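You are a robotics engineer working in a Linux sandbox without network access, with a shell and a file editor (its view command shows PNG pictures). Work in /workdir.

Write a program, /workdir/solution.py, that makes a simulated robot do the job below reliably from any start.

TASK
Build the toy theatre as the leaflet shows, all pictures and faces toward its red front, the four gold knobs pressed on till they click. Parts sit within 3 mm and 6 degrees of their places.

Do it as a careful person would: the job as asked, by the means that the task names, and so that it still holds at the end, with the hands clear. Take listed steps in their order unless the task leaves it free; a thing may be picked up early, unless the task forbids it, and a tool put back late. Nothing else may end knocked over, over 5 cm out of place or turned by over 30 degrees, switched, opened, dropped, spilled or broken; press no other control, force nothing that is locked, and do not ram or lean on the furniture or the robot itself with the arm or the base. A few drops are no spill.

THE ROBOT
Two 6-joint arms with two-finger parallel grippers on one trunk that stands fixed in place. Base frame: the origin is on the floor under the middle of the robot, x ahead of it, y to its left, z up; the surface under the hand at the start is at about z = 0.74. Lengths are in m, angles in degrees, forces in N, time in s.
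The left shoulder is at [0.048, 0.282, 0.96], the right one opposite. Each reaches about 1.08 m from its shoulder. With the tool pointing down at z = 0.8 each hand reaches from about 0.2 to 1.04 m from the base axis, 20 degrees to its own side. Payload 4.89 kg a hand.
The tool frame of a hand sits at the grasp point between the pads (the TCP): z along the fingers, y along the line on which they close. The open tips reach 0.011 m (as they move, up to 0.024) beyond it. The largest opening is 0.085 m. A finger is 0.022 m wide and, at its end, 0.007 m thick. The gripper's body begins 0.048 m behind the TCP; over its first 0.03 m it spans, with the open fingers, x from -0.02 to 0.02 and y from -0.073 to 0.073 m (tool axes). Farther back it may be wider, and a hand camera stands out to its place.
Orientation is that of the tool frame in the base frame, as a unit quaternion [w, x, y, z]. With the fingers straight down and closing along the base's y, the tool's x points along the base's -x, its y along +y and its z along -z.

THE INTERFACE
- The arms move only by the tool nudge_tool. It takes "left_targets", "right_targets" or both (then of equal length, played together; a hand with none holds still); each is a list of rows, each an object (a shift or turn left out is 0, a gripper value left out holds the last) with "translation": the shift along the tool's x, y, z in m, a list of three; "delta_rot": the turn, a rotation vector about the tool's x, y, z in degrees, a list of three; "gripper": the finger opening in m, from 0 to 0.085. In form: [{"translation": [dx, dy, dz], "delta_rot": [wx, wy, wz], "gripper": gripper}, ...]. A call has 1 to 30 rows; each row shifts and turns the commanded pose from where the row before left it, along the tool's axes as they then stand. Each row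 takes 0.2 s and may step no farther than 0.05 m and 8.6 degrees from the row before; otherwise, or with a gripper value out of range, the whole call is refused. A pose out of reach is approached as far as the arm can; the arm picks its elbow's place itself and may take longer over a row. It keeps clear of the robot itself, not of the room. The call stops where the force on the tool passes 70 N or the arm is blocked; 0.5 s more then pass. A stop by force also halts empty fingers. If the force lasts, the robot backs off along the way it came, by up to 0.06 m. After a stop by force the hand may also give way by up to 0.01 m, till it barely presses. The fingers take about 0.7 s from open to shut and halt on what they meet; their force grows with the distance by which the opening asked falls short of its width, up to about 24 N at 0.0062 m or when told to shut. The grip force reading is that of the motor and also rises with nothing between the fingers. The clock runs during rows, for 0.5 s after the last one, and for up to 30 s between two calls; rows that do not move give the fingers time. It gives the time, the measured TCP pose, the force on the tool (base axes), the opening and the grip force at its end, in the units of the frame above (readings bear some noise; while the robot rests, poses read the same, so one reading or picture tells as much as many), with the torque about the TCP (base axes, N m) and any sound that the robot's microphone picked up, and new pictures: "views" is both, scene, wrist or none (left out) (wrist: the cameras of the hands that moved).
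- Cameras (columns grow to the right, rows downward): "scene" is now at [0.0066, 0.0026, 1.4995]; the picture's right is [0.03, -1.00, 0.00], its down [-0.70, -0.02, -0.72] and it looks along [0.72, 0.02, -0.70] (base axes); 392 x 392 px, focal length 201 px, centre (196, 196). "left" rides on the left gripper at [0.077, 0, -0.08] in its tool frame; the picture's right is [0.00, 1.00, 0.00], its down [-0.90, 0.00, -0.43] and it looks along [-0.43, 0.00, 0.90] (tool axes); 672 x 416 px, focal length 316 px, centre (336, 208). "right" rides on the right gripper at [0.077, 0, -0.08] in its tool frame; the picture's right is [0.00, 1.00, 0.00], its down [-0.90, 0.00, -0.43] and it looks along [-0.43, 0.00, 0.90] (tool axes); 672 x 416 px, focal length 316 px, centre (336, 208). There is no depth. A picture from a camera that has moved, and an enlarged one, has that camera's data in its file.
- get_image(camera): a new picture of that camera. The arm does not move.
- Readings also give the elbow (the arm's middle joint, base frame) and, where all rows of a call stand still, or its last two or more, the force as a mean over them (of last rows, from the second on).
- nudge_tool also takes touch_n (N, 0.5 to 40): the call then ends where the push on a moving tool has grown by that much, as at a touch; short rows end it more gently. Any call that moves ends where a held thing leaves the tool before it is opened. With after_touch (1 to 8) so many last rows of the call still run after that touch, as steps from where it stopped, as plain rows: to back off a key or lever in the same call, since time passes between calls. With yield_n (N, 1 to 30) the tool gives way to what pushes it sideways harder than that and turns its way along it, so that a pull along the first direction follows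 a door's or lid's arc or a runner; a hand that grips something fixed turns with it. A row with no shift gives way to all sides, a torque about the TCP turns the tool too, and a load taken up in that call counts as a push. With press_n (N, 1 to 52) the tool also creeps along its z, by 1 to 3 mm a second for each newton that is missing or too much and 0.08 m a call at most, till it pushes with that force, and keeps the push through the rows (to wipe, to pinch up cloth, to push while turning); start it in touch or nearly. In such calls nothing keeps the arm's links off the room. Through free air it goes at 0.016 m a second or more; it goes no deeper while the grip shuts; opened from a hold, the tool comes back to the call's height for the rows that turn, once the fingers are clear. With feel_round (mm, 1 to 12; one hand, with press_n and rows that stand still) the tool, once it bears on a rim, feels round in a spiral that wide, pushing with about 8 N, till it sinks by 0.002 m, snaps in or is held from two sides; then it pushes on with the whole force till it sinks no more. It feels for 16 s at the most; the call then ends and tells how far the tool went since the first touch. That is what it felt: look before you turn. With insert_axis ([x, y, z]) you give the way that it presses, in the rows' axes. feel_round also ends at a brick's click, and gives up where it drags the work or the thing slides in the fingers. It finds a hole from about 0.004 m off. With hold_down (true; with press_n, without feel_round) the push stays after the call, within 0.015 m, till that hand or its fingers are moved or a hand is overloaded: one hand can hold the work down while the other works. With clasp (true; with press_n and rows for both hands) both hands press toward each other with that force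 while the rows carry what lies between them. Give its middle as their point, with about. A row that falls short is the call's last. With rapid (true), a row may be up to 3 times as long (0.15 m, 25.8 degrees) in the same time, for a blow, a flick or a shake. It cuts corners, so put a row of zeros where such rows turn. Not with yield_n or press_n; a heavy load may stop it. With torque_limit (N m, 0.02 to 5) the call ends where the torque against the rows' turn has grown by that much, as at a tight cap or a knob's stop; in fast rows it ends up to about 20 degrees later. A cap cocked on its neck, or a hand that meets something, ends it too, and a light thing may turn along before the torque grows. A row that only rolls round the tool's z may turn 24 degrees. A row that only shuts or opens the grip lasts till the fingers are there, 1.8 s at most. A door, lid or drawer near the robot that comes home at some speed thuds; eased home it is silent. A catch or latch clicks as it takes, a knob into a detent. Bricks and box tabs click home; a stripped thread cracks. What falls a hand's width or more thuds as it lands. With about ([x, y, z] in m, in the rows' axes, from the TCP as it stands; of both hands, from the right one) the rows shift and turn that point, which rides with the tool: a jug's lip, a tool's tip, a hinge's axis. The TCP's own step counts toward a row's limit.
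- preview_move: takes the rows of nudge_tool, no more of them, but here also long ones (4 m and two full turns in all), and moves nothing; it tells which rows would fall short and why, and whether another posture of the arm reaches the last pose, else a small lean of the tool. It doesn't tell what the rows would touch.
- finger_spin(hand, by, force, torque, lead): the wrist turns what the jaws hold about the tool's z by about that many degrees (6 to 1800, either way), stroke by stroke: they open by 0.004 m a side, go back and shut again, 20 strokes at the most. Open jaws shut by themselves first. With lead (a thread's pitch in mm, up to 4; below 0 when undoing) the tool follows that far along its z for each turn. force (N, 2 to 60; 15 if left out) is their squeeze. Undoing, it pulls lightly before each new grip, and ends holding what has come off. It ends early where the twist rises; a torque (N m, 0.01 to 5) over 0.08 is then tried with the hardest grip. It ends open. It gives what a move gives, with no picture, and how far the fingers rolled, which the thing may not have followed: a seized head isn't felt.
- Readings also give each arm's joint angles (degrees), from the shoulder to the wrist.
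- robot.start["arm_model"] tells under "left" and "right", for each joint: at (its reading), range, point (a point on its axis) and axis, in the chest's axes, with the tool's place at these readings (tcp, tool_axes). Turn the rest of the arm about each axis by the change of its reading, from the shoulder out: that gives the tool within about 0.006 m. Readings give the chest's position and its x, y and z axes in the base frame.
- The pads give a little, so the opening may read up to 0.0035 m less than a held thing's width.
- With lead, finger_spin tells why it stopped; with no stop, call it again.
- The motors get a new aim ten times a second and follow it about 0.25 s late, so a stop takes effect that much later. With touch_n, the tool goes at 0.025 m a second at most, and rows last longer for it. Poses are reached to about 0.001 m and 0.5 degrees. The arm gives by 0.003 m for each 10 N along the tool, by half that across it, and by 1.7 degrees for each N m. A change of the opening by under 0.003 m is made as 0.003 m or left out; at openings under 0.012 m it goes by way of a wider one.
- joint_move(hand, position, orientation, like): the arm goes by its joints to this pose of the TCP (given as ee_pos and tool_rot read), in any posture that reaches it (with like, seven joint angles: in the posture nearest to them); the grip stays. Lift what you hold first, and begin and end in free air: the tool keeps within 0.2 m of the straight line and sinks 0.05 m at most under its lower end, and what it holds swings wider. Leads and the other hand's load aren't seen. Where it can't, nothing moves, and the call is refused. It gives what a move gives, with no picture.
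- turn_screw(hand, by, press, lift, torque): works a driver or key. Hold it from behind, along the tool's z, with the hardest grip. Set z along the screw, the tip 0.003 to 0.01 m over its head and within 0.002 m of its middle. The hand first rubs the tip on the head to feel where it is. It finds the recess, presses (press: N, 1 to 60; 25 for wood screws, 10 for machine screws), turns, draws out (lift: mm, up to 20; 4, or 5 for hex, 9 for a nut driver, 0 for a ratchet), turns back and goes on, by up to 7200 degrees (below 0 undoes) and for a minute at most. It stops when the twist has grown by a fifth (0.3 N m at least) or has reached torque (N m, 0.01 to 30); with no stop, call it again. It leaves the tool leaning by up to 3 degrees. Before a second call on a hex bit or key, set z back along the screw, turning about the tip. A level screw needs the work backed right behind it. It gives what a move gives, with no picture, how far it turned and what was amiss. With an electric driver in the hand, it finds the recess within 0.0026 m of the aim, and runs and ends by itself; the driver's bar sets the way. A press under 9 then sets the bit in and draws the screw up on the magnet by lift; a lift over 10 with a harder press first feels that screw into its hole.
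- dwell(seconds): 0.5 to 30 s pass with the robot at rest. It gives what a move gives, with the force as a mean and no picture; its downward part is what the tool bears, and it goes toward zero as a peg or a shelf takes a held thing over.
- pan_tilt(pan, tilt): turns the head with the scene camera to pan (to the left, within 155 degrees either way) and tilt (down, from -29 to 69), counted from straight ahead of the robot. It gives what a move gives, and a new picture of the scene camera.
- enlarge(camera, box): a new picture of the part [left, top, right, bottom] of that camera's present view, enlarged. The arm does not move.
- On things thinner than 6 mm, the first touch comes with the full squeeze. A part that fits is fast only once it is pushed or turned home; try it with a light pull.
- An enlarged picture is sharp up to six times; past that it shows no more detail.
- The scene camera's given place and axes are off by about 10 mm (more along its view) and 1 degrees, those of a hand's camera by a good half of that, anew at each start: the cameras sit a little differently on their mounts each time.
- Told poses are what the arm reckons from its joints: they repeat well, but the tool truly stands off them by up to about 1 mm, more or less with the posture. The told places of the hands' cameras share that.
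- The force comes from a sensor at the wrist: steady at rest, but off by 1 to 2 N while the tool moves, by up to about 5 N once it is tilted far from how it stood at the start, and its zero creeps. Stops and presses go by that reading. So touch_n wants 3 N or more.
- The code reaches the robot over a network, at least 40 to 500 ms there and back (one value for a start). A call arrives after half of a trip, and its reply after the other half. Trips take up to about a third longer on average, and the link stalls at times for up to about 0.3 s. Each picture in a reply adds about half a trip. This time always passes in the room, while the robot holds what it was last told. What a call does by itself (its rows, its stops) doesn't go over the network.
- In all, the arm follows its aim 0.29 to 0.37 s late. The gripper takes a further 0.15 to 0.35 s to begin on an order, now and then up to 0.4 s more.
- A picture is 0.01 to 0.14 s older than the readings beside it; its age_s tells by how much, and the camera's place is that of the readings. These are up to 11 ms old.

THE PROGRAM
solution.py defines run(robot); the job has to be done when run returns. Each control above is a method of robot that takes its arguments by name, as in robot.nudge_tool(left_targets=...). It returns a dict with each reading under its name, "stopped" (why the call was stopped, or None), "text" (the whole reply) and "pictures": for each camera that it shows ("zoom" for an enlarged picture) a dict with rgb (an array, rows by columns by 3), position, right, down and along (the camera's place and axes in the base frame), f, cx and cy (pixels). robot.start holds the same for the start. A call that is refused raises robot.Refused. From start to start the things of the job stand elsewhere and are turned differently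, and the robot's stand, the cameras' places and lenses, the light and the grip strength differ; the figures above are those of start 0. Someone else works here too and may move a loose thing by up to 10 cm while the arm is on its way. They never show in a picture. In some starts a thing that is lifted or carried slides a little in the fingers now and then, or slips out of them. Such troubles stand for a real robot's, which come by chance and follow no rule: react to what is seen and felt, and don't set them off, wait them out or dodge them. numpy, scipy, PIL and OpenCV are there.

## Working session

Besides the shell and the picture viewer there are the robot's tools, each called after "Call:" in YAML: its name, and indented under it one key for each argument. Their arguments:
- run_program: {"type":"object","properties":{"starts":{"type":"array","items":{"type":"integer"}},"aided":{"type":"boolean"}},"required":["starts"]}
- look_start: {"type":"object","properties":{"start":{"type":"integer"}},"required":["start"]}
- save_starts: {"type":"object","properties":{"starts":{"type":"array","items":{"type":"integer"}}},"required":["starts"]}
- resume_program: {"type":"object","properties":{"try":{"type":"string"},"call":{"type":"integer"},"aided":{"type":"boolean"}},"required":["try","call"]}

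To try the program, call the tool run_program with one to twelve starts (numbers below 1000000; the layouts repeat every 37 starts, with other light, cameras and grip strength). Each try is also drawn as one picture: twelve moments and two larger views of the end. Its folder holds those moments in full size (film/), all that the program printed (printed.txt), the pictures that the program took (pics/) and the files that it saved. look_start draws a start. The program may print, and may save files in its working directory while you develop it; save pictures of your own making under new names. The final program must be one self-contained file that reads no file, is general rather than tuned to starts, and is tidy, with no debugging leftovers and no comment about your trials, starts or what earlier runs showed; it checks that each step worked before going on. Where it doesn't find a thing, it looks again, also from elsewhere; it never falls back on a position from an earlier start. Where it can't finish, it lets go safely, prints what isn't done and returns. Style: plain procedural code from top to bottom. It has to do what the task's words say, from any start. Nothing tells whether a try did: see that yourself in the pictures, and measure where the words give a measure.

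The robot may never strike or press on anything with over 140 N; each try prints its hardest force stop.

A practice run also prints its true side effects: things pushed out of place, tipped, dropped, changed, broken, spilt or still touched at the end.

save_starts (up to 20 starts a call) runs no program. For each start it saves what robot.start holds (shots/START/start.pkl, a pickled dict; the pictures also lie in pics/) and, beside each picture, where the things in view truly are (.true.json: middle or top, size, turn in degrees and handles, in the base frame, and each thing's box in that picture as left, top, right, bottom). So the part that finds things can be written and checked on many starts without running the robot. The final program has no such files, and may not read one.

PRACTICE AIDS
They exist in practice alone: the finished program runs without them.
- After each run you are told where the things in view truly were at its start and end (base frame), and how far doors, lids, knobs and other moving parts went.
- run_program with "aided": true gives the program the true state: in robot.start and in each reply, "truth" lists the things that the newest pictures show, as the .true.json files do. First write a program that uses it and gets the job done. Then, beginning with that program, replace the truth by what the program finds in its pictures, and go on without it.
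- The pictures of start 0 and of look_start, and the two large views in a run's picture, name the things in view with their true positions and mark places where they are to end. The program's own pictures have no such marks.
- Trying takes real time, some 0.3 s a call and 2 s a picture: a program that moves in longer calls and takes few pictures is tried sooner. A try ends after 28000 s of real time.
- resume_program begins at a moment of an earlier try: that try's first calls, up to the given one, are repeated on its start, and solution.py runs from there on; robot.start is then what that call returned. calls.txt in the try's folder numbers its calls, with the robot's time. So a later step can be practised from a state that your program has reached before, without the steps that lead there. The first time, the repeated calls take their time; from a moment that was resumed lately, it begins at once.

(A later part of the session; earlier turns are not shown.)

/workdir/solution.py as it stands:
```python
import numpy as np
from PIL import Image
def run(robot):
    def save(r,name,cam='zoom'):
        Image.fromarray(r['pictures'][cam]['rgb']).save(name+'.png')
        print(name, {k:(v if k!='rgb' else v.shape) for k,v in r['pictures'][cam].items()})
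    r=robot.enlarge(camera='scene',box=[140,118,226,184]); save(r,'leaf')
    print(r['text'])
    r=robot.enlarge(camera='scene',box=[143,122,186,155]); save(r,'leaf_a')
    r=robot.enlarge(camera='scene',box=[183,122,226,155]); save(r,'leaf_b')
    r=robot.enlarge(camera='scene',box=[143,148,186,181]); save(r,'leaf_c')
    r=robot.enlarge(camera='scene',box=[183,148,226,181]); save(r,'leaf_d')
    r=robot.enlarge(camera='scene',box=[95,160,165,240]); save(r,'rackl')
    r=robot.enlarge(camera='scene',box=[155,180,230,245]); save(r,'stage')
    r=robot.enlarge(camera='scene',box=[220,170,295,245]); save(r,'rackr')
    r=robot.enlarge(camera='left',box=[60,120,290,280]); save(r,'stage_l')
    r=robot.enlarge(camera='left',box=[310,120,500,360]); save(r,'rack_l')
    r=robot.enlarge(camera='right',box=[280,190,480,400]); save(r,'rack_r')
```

View /workdir/runs/003_start0/film.png

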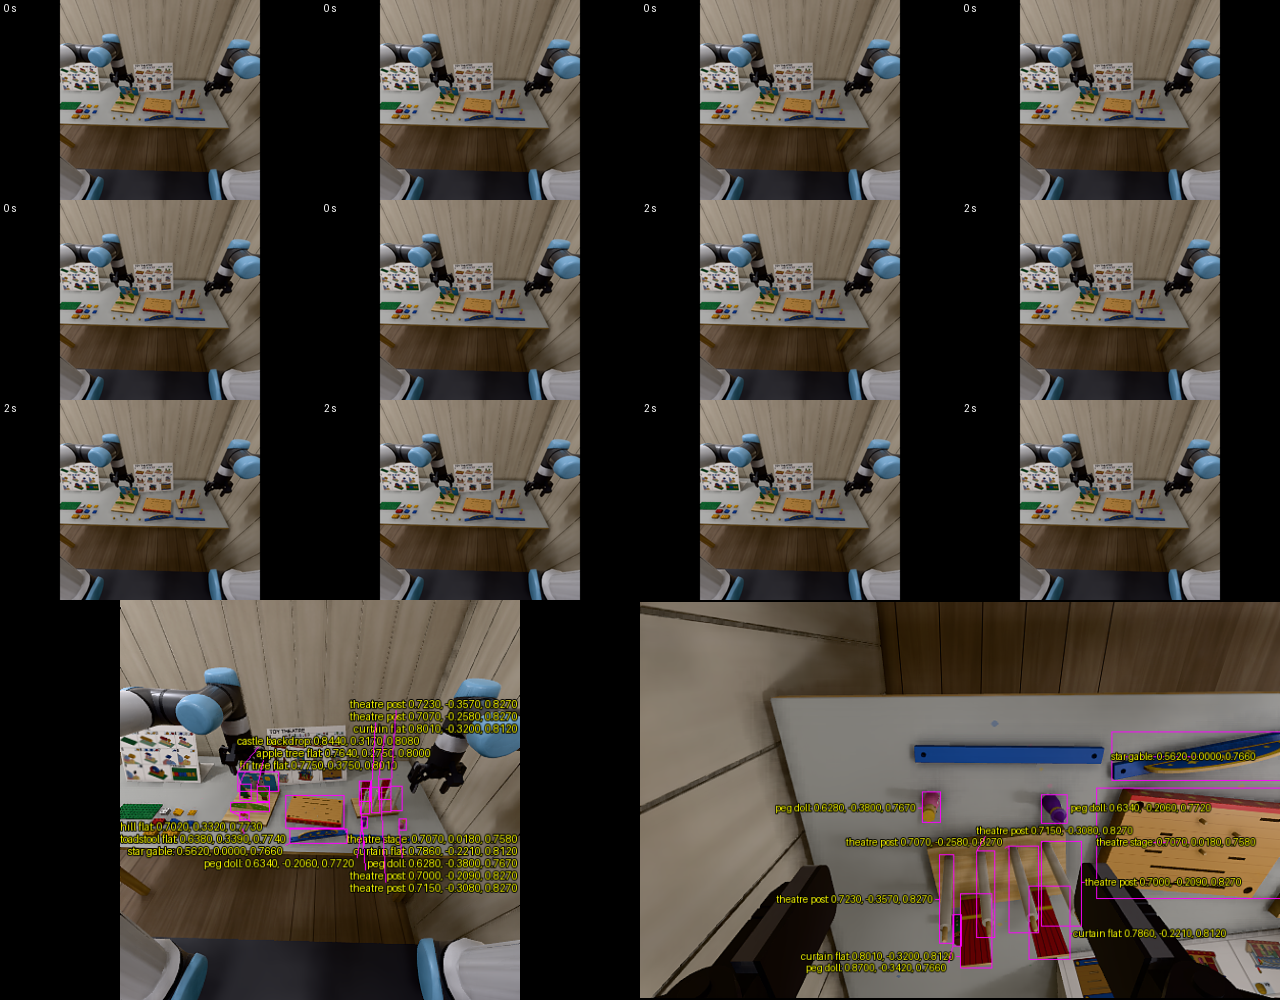

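```bash
cd /workdir/runs/003_start0; python3 -c "
from PIL import Image
ims=[Image.open(f'leaf_{c}.png').resize((784,784),Image.LANCZOS) for c in 'abcd']
W=Image.new('RGB',(1568,1568))
for i,m in enumerate(ims): W.paste(m,(784*(i%2),784*(i//2)))
W.save('/workdir/pics/leaf4.png')
ims=[Image.open(f'{c}.png') for c in ['rackl','stage','rackr']]
W=Image.new('RGB',(1176,392))
for i,m in enumerate(ims): W.paste(m,(392*i,0))
W.resize((1764,588),Image.LANCZOS).save('/workdir/pics/three.png')
"
```

```text
(no output)
```

View /workdir/pics/leaf4.png

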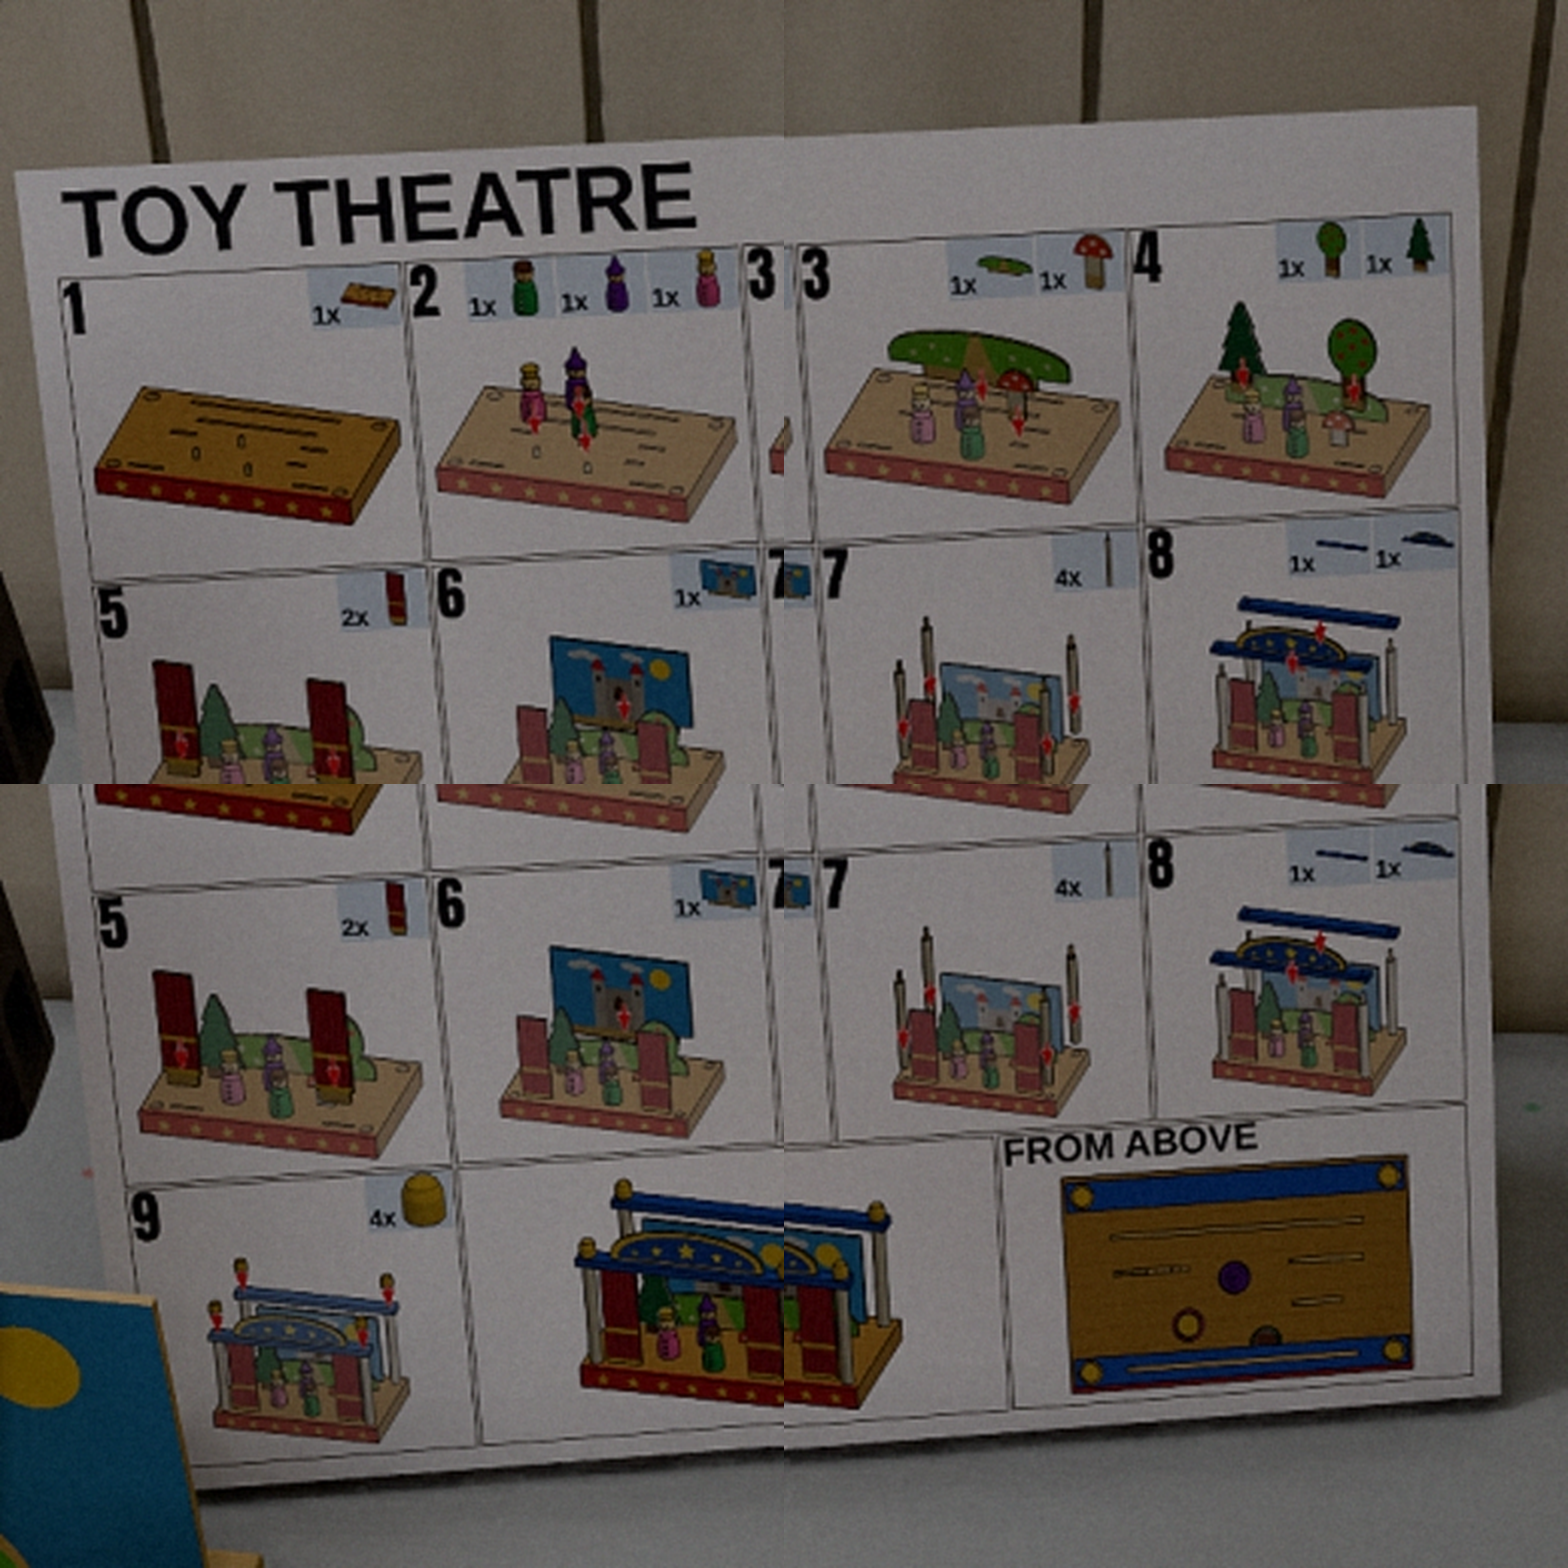

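View /workdir/pics/three.png

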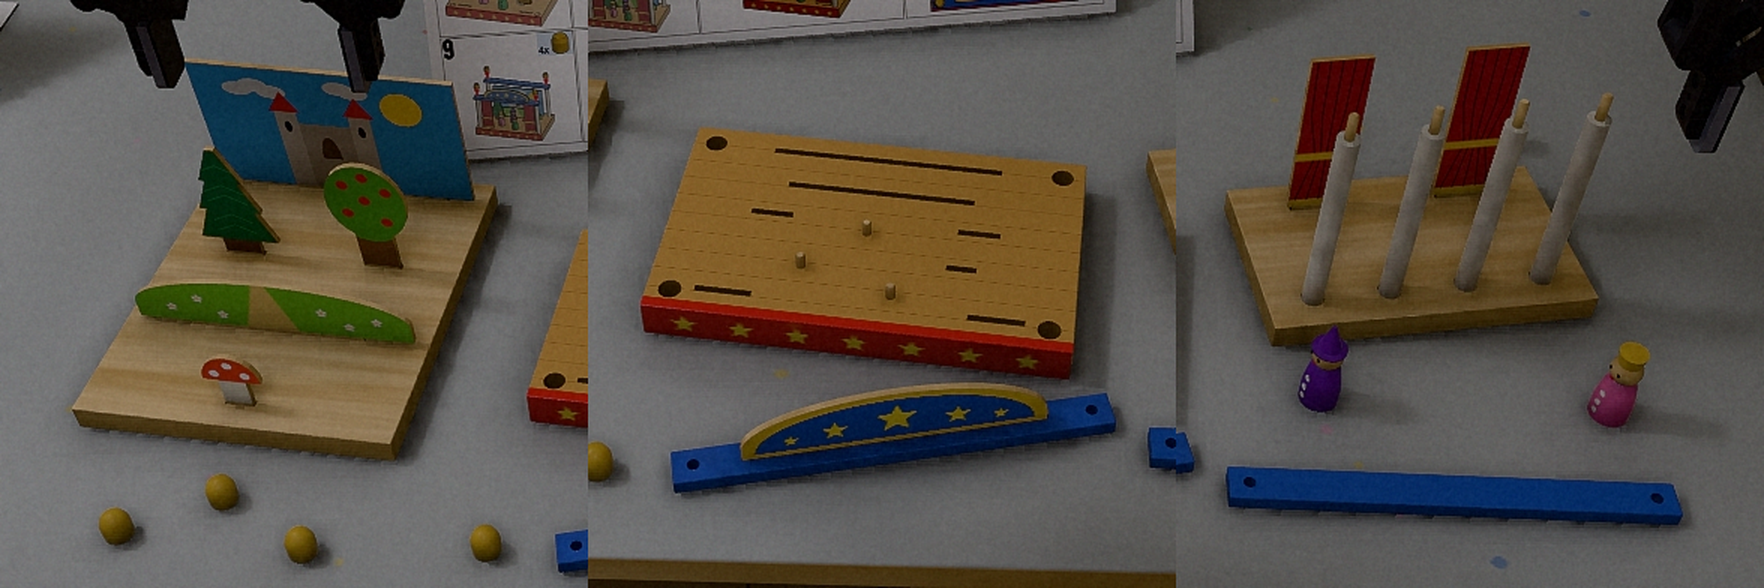

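View /workdir/runs/003_start0/stage_l.png

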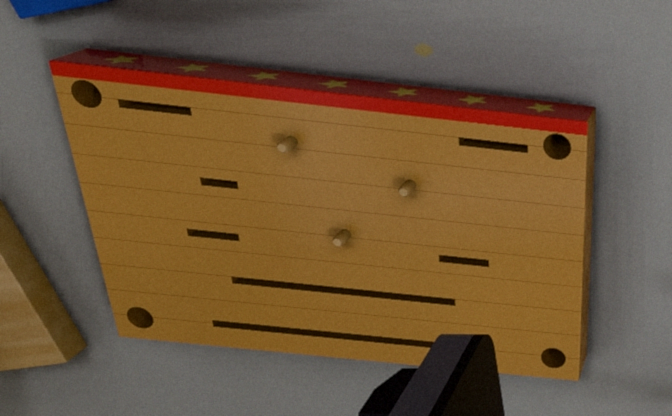

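```bash
cd /workdir; python3 -c "
from PIL import Image, ImageDraw
for g in range(2):
    W=Image.new('RGB',(1800,1800))
    for i in range(10):
        s=g*10+i
        m=Image.open(f'shots/{s}/pics/000_scene.png').crop((46,110,346,290 if 1 else 0)).resize((600,360),Image.LANCZOS)
        m=Image.open(f'shots/{s}/pics/000_scene.png').crop((70,110,340,290)).resize((600,400),Image.LANCZOS)
        ImageDraw.Draw(m).text((5,5),str(s),fill=(255,255,0))
        W.paste(m,(600*(i%3),400*(i//3)))
    W.crop((0,0,1800,1600)).save(f'pics/all{g}.png')
"
```

```text
(no output)
```

View /workdir/pics/all0.png

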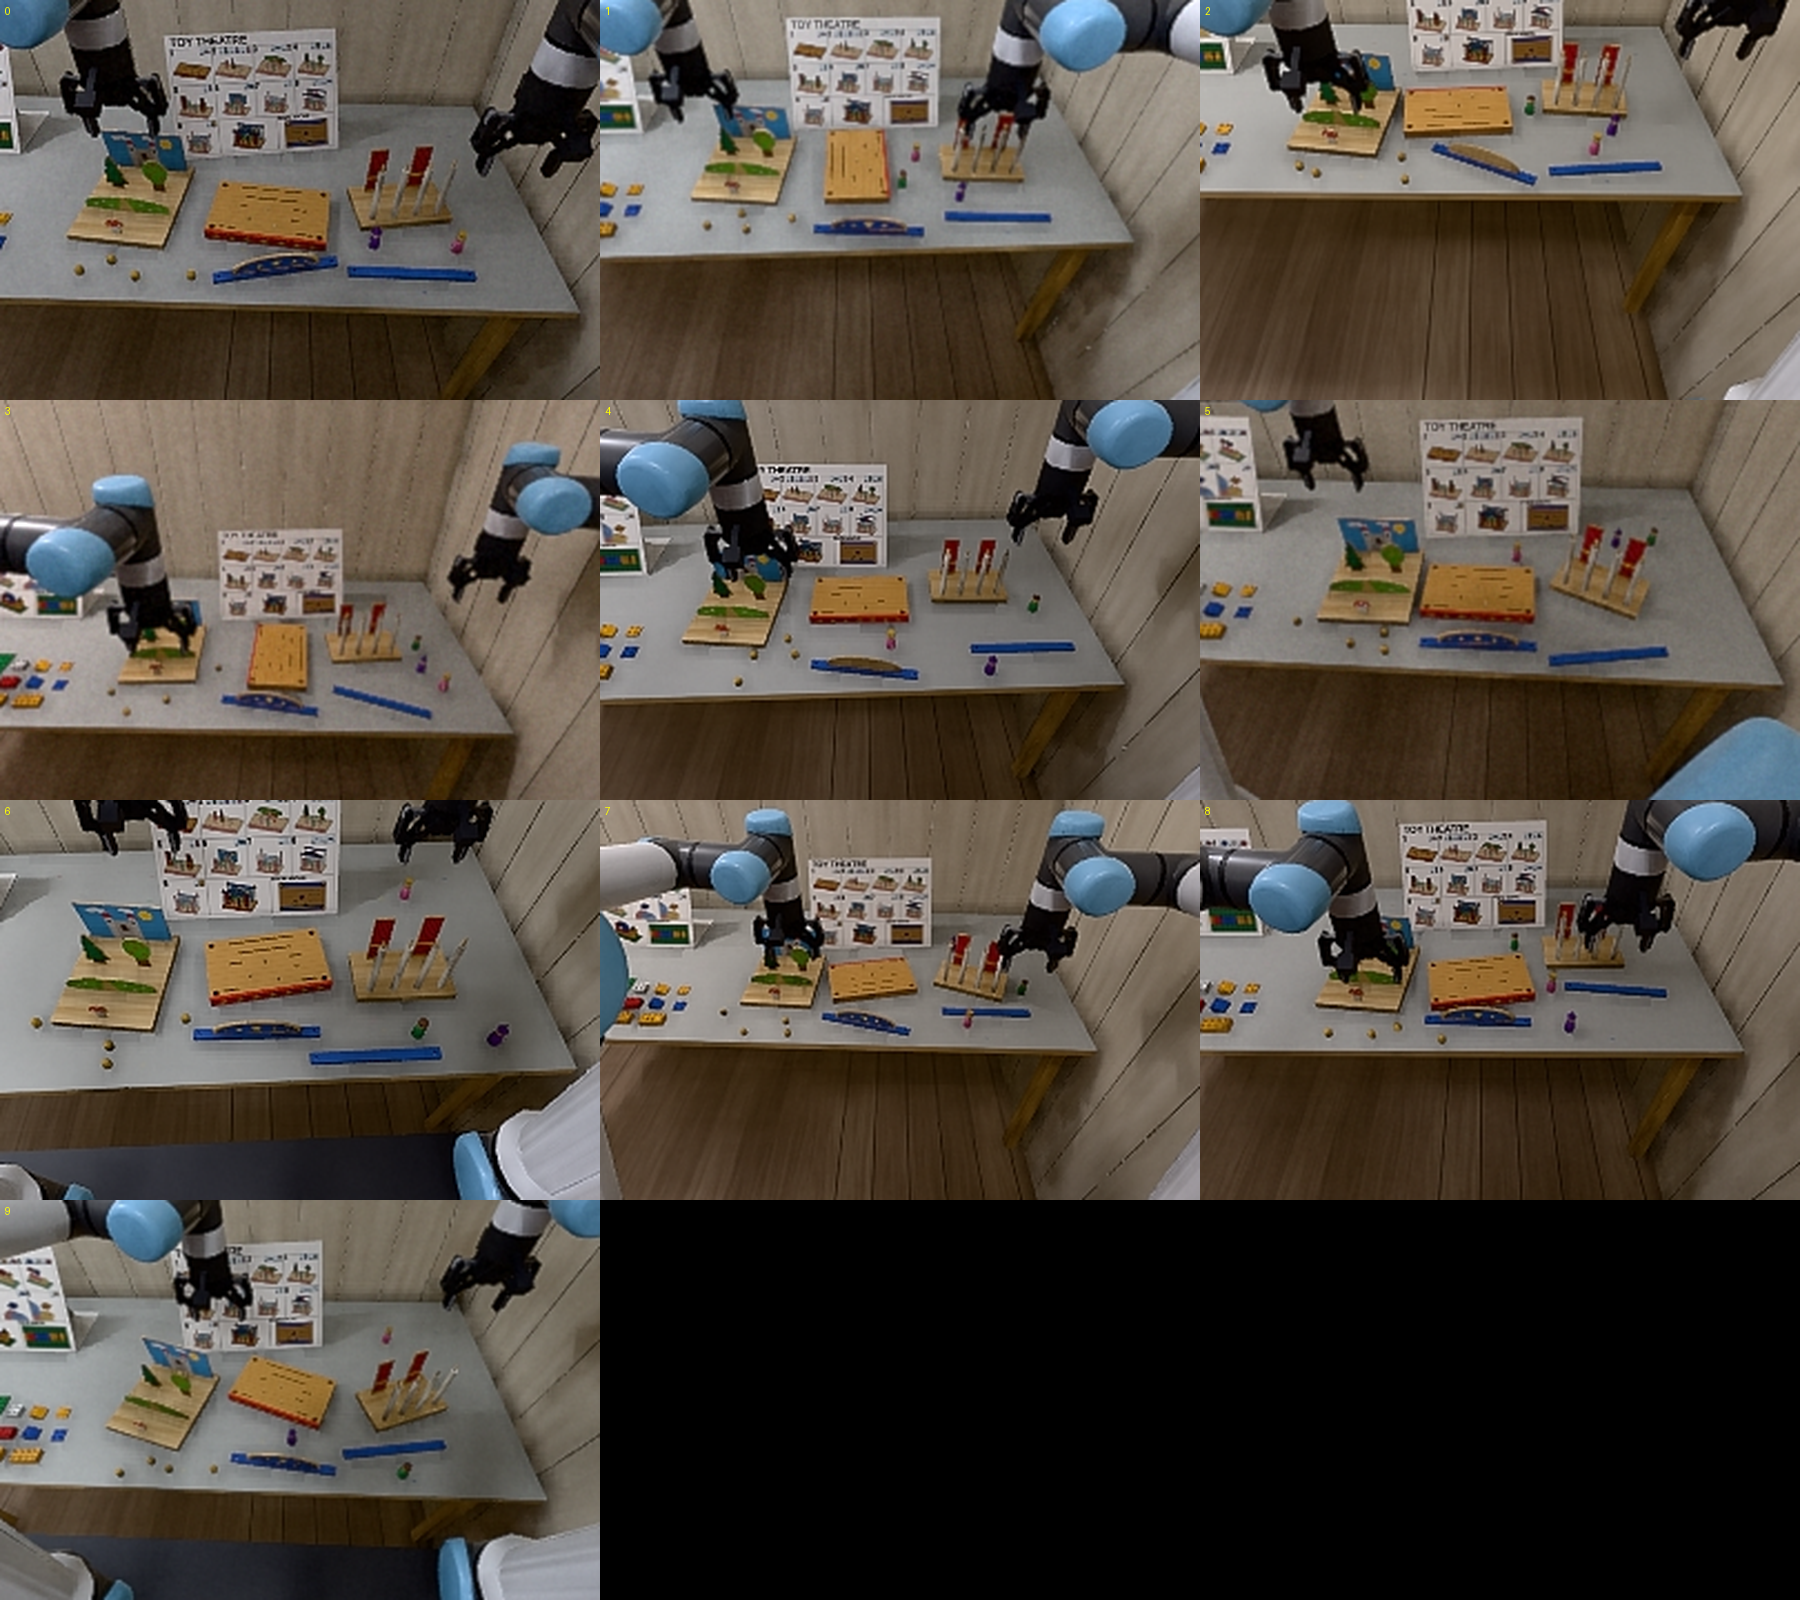

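View /workdir/pics/all1.png

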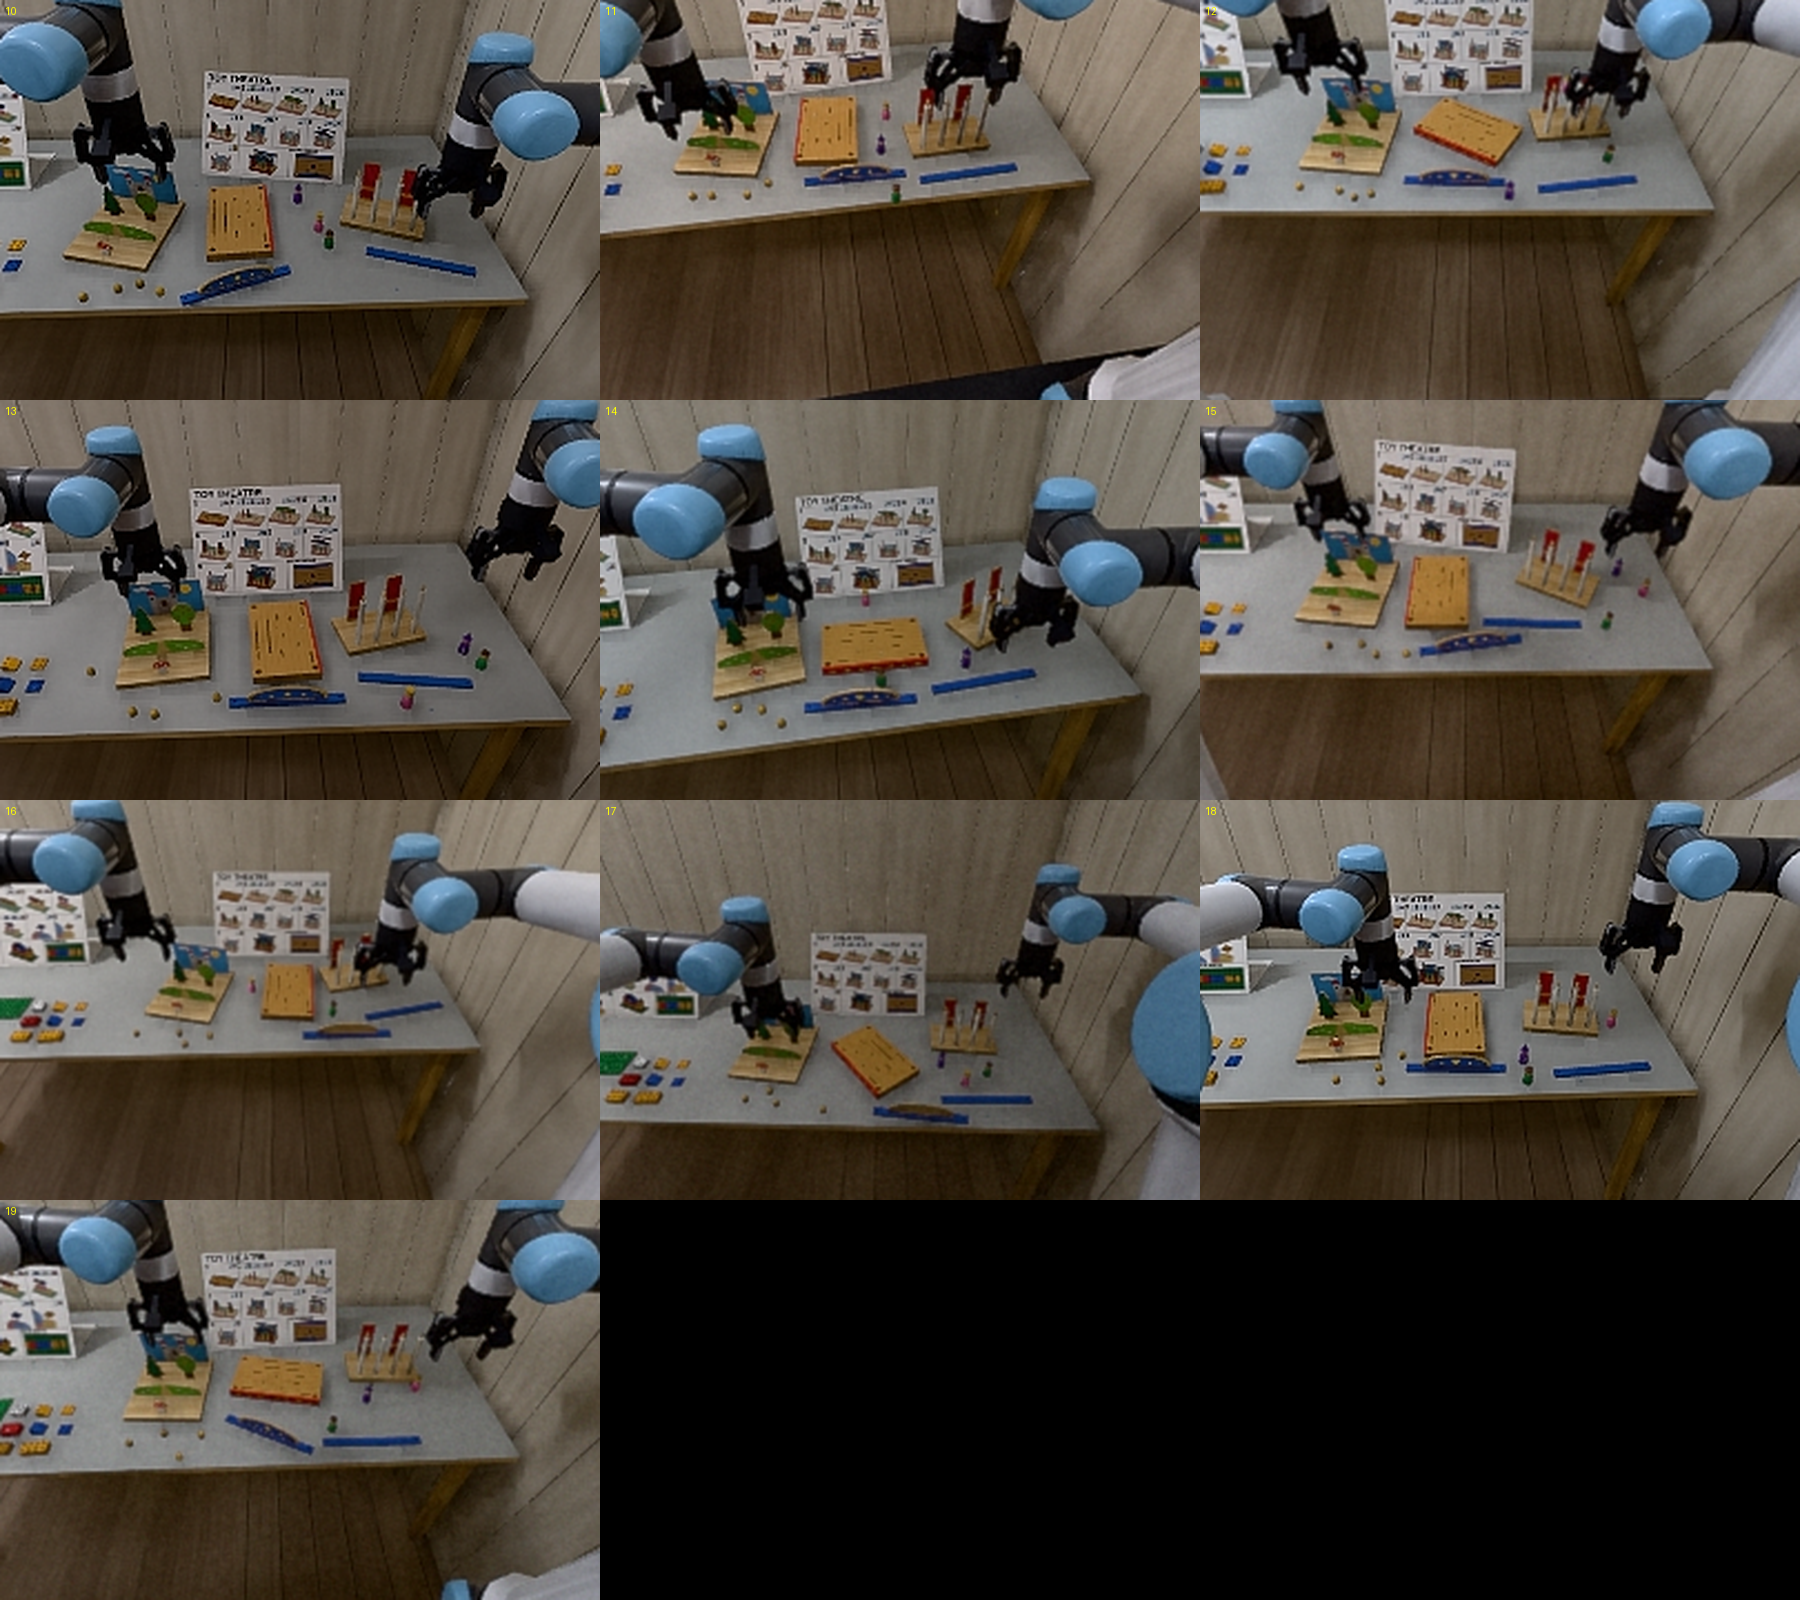

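```bash
mkdir -p /workdir/dev; cd /workdir; python3 - <<'EOF'
import pickle, numpy as np
from scipy.spatial.transform import Rotation as Rot
np.set_printoptions(precision=4,suppress=True,linewidth=160)
for s in [0,1,7]:
  d=pickle.load(open(f'shots/{s}/start.pkl','rb'))
  for h in ['left','right']:
    m=d['arm_model'][h]
    at=np.radians(m['at']); P=np.array(m['point']); A=np.array(m['axis']); 
    # bring to zero
    R=np.eye(3); t=np.zeros(3); pts=[];axs=[]
    for i in range(7):
        p=R@P[i]+t; a=R@A[i]; pts.append(p); axs.append(a)
        if np.linalg.norm(a)>0:
            r=Rot.from_rotvec(-at[i]*a/np.linalg.norm(a)).as_matrix()
            R=r@R; t=r@(t-p)+p
    print(s,h); print(np.c_[np.array(pts),np.array(axs)]); print(R@m['tcp']+t); print(R@np.array(m['tool_axes']).T)
for s in range(20):
  d=pickle.load(open(f'shots/{s}/start.pkl','rb'))
  out=[]
  for h in ['left','right']:
    p=d['pictures'][h]; q=d[h+'_tool_rot']; R=Rot.from_quat(q[1:]+q[:1]).as_matrix()
    out+=[R.T@(p['position']-d[h+'_ee_pos']), R.T@p['along'], p['f']]
  print(s,*out,d['pictures']['scene']['f'],d['chest position'],d['pictures']['scene']['position'])
EOF
```

```text
0 left
[[ 0.06    0.42    0.      0.      0.     -1.    ]
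 [ 0.06    0.282   0.     -0.      1.      0.    ]
 [ 0.06    0.282   0.      0.      0.      0.    ]
 [ 0.06    0.413   0.425  -0.      1.      0.    ]
 [ 0.0599  0.413   0.817   0.     -1.     -0.    ]
 [ 0.0599  0.286   0.817   1.      0.      0.0002]
 [ 0.1599  0.1859  0.817   0.      1.      0.    ]]
[0.1599 0.0439 0.8169]
[[-1.      0.0001 -0.    ]
 [ 0.      0.     -1.    ]
 [-0.0001 -1.     -0.    ]]
0 right
[[ 0.06  -0.42   0.     0.     0.     1.   ]
 [ 0.06  -0.282  0.    -0.     1.     0.   ]
 [ 0.06  -0.282  0.     0.     0.     0.   ]
 [ 0.06  -0.413  0.425 -0.     1.     0.   ]
 [ 0.06  -0.413  0.817  0.    -1.    -0.   ]
 [ 0.06  -0.286  0.817 -1.    -0.    -0.   ]
 [ 0.16  -0.186  0.817 -0.     1.     0.   ]]
[ 0.16   -0.0439  0.817 ]
[[-1.     -0.0001 -0.    ]
 [-0.     -0.      1.    ]
 [-0.0001  1.      0.    ]]
1 left
[[ 0.06    0.42    0.      0.      0.     -1.    ]
 [ 0.06    0.282   0.      0.      1.      0.    ]
 [ 0.06    0.282   0.      0.      0.      0.    ]
 [ 0.06    0.413   0.425   0.      1.     -0.    ]
 [ 0.0601  0.413   0.8171 -0.     -1.      0.    ]
 [ 0.0601  0.286   0.8171  1.     -0.     -0.0001]
 [ 0.1601  0.186   0.817   0.      1.      0.    ]]
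[0.16  0.044 0.817]
[[-1. -0. -0.]
 [ 0.  0. -1.]
 [ 0. -1. -0.]]
1 right
[[ 0.06   -0.42    0.      0.      0.      1.    ]
 [ 0.06   -0.282   0.      0.0001  1.      0.    ]
 [ 0.06   -0.282   0.      0.      0.      0.    ]
 [ 0.06   -0.413   0.425   0.0001  1.      0.    ]
 [ 0.06   -0.413   0.817  -0.0001 -1.     -0.    ]
 [ 0.06   -0.286   0.817  -1.      0.0001 -0.    ]
 [ 0.1601 -0.186   0.817   0.0001  1.     -0.    ]]
[ 0.1601 -0.0439  0.817 ]
[[-1.     -0.0001  0.0001]
 [ 0.0001  0.      1.    ]
 [-0.0001  1.     -0.    ]]
7 left
[[ 0.06    0.42    0.      0.      0.     -1.    ]
 [ 0.06    0.282   0.     -0.      1.      0.    ]
 [ 0.06    0.282  -0.      0.      0.      0.    ]
 [ 0.06    0.413   0.425  -0.      1.     -0.    ]
 [ 0.06    0.413   0.817   0.     -1.     -0.    ]
 [ 0.06    0.286   0.817   1.      0.      0.0001]
 [ 0.16    0.186   0.817  -0.      1.     -0.    ]]
[0.16   0.0439 0.8171]
[[-1.      0.0002  0.    ]
 [-0.     -0.     -1.    ]
 [-0.0002 -1.      0.    ]]
7 right
[[ 0.06   -0.42    0.      0.      0.      1.    ]
 [ 0.0601 -0.282   0.      0.0001  1.      0.    ]
 [ 0.0601 -0.282   0.      0.      0.      0.    ]
 [ 0.06   -0.413   0.425   0.0001  1.     -0.    ]
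 [ 0.06   -0.4129  0.8171 -0.0001 -1.      0.    ]
 [ 0.0599 -0.286   0.8171 -1.      0.0001  0.0002]
 [ 0.16   -0.186   0.8171  0.0001  1.      0.    ]]
[ 0.1601 -0.044   0.8171]
[[-1.      0.0001  0.0001]
 [ 0.0001 -0.      1.    ]
 [ 0.0001  1.      0.    ]]
0 [ 0.0755  0.0009 -0.0799] [-0.4314  0.0006  0.9022] 316.3 [ 0.076  -0.0005 -0.0803] [-0.4309  0.0009  0.9024] 316.3 200.6 [-0.0001, -0.0001, 0.96] [0.0066 0.0026 1.4995]
1 [ 0.0776 -0.0008 -0.0804] [-0.4309 -0.0005  0.9024] 316.3 [ 0.078   0.0004 -0.0804] [-0.4301 -0.0005  0.9028] 316.3 183.2 [0.0001, 0.0001, 0.9599] [ 0.0039 -0.0051  1.4953]
2 [ 0.0775 -0.001  -0.0806] [-0.4318 -0.0002  0.902 ] 316.3 [ 0.0781  0.0003 -0.0802] [-0.4318  0.0006  0.9019] 316.3 202.6 [0.0001, -0.0001, 0.9602] [0.0015 0.0004 1.4917]
3 [ 0.0766 -0.001  -0.0804] [-0.4304 -0.0002  0.9026] 316.3 [ 0.0769 -0.0006 -0.0781] [-0.4318  0.0001  0.902 ] 316.3 164.0 [-0.0, -0.0002, 0.96] [0.016  0.001  1.5197]
4 [ 0.0783 -0.001  -0.0806] [-0.4313 -0.0011  0.9022] 316.3 [ 0.0778  0.0009 -0.0802] [-0.4316 -0.0013  0.9021] 316.3 172.2 [0.0, -0.0001, 0.9602] [ 0.008  -0.003   1.5018]
5 [ 0.0782  0.0002 -0.0805] [-0.4294 -0.0005  0.9031] 316.3 [ 0.0773  0.0012 -0.08  ] [-0.4295 -0.0009  0.903 ] 316.3 192.2 [-0.0001, 0.0, 0.9599] [0.004  0.0048 1.4956]
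6 [ 0.0762  0.0009 -0.0805] [-0.4312 -0.0004  0.9023] 316.3 [ 0.0762 -0.0008 -0.0802] [-0.4301  0.0005  0.9029] 316.3 185.9 [0.0001, 0.0001, 0.9599] [-0.0067 -0.0026  1.4818]
7 [ 0.076  -0.0007 -0.0803] [-0.431  -0.0004  0.9023] 316.3 [ 0.0775 -0.0013 -0.0802] [-0.4305  0.0005  0.9026] 316.3 164.9 [-0.0002, 0.0001, 0.9599] [0.0083 0.0024 1.5025]
8 [ 0.0761 -0.0004 -0.0804] [-0.4302 -0.002   0.9027] 316.3 [ 0.0773 -0.0012 -0.0801] [-0.429  -0.0019  0.9033] 316.3 186.0 [0.0001, 0.0001, 0.9601] [0.006  0.0022 1.4985]
9 [ 0.0762 -0.0013 -0.0806] [-0.4301  0.0004  0.9028] 316.3 [ 0.0774 -0.0011 -0.0802] [-0.4287 -0.0004  0.9034] 316.3 148.3 [0.0, 0.0, 0.9599] [-0.0027  0.0032  1.4864]
10 [ 0.0781 -0.0008 -0.0806] [-0.4305 -0.0012  0.9026] 316.3 [ 0.0777  0.0011 -0.0802] [-0.4317 -0.0013  0.902 ] 316.3 194.5 [-0.0, 0.0, 0.96] [ 0.0123 -0.0028  1.5101]
11 [ 0.078  -0.0008 -0.0808] [-0.4308 -0.0016  0.9025] 316.3 [ 0.0778  0.0006 -0.08  ] [-0.4308 -0.0009  0.9024] 316.3 180.6 [-0.0001, -0.0001, 0.96] [ 0.0009 -0.0118  1.4919]
12 [ 0.0767  0.0011 -0.0805] [-0.4297  0.0004  0.903 ] 316.3 [ 0.0762  0.0002 -0.0802] [-0.4295  0.0007  0.9031] 316.3 178.9 [0.0002, -0.0, 0.96] [ 0.0008 -0.0005  1.4907]
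13 [ 0.0771 -0.0011 -0.0802] [-0.4305  0.0009  0.9026] 316.3 [ 0.0778 -0.0003 -0.0802] [-0.4292  0.0006  0.9032] 316.3 195.1 [0.0002, -0.0, 0.96] [ 0.0125 -0.0022  1.5108]
14 [ 0.0778  0.0009 -0.0804] [-0.4313  0.0002  0.9022] 316.3 [ 0.0762  0.0011 -0.0805] [-0.4304  0.      0.9027] 316.3 187.2 [-0.0001, 0.0001, 0.9601] [ 0.0119 -0.0148  1.5117]
15 [ 0.077   0.0012 -0.0807] [-0.43   -0.0005  0.9029] 316.3 [ 0.0757  0.0005 -0.0802] [-0.4307 -0.0007  0.9025] 316.3 171.3 [-0.0, 0.0001, 0.96] [ 0.0049 -0.0027  1.4969]
16 [ 0.078   0.0005 -0.0806] [-0.4294  0.001   0.9032] 316.3 [ 0.0771  0.0013 -0.0802] [-0.4302  0.0011  0.9028] 316.3 157.9 [-0.0002, -0.0003, 0.96] [ 0.0098 -0.0007  1.505 ]
17 [ 0.0778  0.001  -0.0805] [-0.4301  0.0008  0.9028] 316.3 [ 0.0763  0.0007 -0.0802] [-0.4305 -0.0002  0.9026] 316.3 150.3 [-0.0002, 0.0001, 0.9602] [0.015  0.0031 1.5168]
18 [ 0.0768  0.0012 -0.0804] [-0.4291 -0.0005  0.9033] 316.3 [ 0.0762  0.0008 -0.0801] [-0.4292 -0.0007  0.9033] 316.3 181.0 [0.0, -0.0, 0.96] [ 0.0133 -0.0054  1.5127]
19 [ 0.0774 -0.0009 -0.0806] [-0.4308 -0.0008  0.9025] 316.3 [ 0.0777  0.0002 -0.0805] [-0.4307  0.0003  0.9025] 316.3 156.9 [0.0001, -0.0, 0.9601] [ 0.0046 -0.0052  1.4964]
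```

```bash
cd /workdir/dev; cat > base.py <<'EOF'
import numpy as np, cv2, json, time, pickle
from scipy.spatial.transform import Rotation as Rot
np.set_printoptions(precision=4,suppress=True,linewidth=160)
def rot(axis,deg):
    a=np.array(axis,float); return Rot.from_rotvec(a/np.linalg.norm(a)*np.radians(deg)).as_matrix()
def Rz(d): return rot([0,0,1],d)
def Ry(d): return rot([0,1,0],d)
def Rx(d): return rot([1,0,0],d)
DOWN=np.diag([-1.,1,-1])
def pose(r,h):
    q=r[h+'_tool_rot']; return np.array(r[h+'_ee_pos']),Rot.from_quat([q[1],q[2],q[3],q[0]]).as_matrix()
def ik(h,p,R):
    s=1 if h=='left' else -1
    d=p-0.242*R[:,2]-np.array([0.06,0.42*s,0.96])
    r=np.hypot(d[0],d[1]); psi=np.degrees(np.arctan2(d[1],d[0])+s*np.arcsin(0.134/r))
    Ra=Rz(-psi)@R; d=Rz(-psi)@d; z=Ra[:,2]
    q6=np.degrees(np.arccos(-s*z[1])); a=np.degrees(np.arctan2(-z[0],-z[2]))
    u=d[0]-0.1*np.cos(np.radians(a)); v=d[2]+0.1*np.sin(np.radians(a)); L=np.hypot(u,v)
    c=(L*L-0.425**2-0.392**2)/(2*0.425*0.392); q4=np.arccos(np.clip(c,-1,1))
    q2=np.arctan2(u,v)-np.arctan2(0.392*np.sin(q4),0.425+0.392*np.cos(q4))
    R0=np.array([[-1,0,0],[0,0,-s],[0,-s,0]])
    M=Rx(-s*q6)@Ry(-a)@Ra@R0.T
    q7=np.degrees(np.arctan2(M[0,2],M[0,0]))
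    q2,q4=np.degrees([q2,q4])
    return np.array([-s*psi,q2,0,q4,q2+q4-a,q6,q7]),0.817-L
class S: pass
LOG=[]
def init(robot):
    S.robot=robot; S.r=robot.start; S.n=0
def rows_for(p,R,way,step=0.045,turn=8.0):
    rows=[]
    for (p1,R1) in way:
        p1=np.array(p1,float)
        rv=Rot.from_matrix(R.T@R1).as_rotvec()
        n=max(1,int(np.ceil(max(np.linalg.norm(p1-p)/step,np.degrees(np.linalg.norm(rv))/turn))))
        dp=(p1-p)/n; dR=Rot.from_rotvec(rv/n).as_matrix()
        for i in range(n):
            rows.append({'translation':(R.T@dp).tolist(),'delta_rot':np.degrees(rv/n).tolist()}); R=R@dR
        p=p1
    return rows
def move(h,way,grip=None,step=0.045,turn=8.0,**kw):
    p,R=pose(S.r,h)
    rows=rows_for(p,R,way,step,turn)
    if grip is not None: rows[0]['gripper']=grip
    for i in range(0,len(rows),30):
        S.r=S.robot.nudge_tool(**{h+'_targets':rows[i:i+30]},**kw)
        if S.r['stopped']: print('STOP',S.r['stopped']); break
    p,R=pose(S.r,h)
    print('t=%.1f'%S.r['time_s'],h,'at',p,'err',(p-way[-1][0])*1000,np.degrees(Rot.from_matrix(R@way[-1][1].T).as_rotvec()),'F',S.r[h+'_contact_force'],'M',S.r[h+'_moment'],'w',S.r[h+'_gripper_width'],S.r[h+'_gripper_force'])
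    return S.r
def grip(h,w):
    S.r=S.robot.nudge_tool(**{h+'_targets':[{'gripper':w}]})
    print('t=%.1f'%S.r['time_s'],h,'grip',w,'->',S.r[h+'_gripper_width'],S.r[h+'_gripper_force'],'F',S.r[h+'_contact_force'],'M',S.r[h+'_moment'],S.r['stopped'])
    return S.r
def snap(cam,name,box=None):
    r=S.robot.get_image(camera=cam) if box is None else S.robot.enlarge(camera=cam,box=[float(b) for b in box])
    pic=dict(list(r['pictures'].values())[0]); pic['name']=name; pic['cam']=cam; pic['box']=box
    pic['read']={k:v for k,v in S.r.items() if k not in('pictures','arm_model','text')}; pic['truth']=r.get('truth')
    pickle.dump(pic,open(name+'.pkl','wb')); cv2.imwrite(name+'.png',pic['rgb'][:,:,::-1])
    return pic
def truth(r,name): 
    t=r['truth']; t=t['things'] if isinstance(t,dict) else t
    return [x for x in t if x['name']==name]
def look(h,target,yaw,dist,tilt=0):
    R=Rz(yaw)@Ry(tilt)@DOWN
    c=np.array(target)-dist*(R@np.array([-0.431,0,0.902]))
    return c-R@np.array([0.077,0,-0.08]),R
EOF
cat > e1.py <<'EOF'
def run(robot):
    init(robot)
    print(robot.start['truth'] if isinstance(robot.start['truth'],dict) else robot.start['truth'][:2])
    st=np.array(truth(robot.start,'theatre stage')[0]['centre']); st[2]=0.766
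    h='left'
    t0=time.time()
    for i,(yaw,d,tilt) in enumerate([(0,0.3,0),(60,0.3,0),(120,0.3,0),(60,0.3,20),(0,0.25,25),(-60,0.3,0),(-120,0.3,0),(0,0.3,0)]):
        p,R=look(h,st,yaw,d,tilt)
        r=move(h,[(p,R)]); print(ik(h,*pose(r,h)),r[h+'_joint angles'],time.time()-t0)
        if i==0: print(r['text']); print(r.keys())
        snap(h,f'st{i}'); print(time.time()-t0)
        if i==4:
            for j,(a,b) in enumerate([(0,0),(1,0),(0,1),(1,1)]):
                snap(h,f'stz{j}',[140+a*180,80+b*115,140+a*180+210,80+b*115+130])
    for k in range(3):
        S.r=robot.nudge_tool(left_targets=[{}]); print(pose(S.r,h)[0])
    grip(h,0.0); snap(h,'closed'); snap('scene','hand',[170,120,230,180]); grip(h,0.03); snap(h,'g30');
    r=robot.get_image(camera='left'); print(r.keys(), r['text'])
    print(robot.preview_move(left_targets=[{'translation':[-0.5,0,0]}]))
EOF
cat base.py e1.py > ../solution.py
```

```text
(no output)
```

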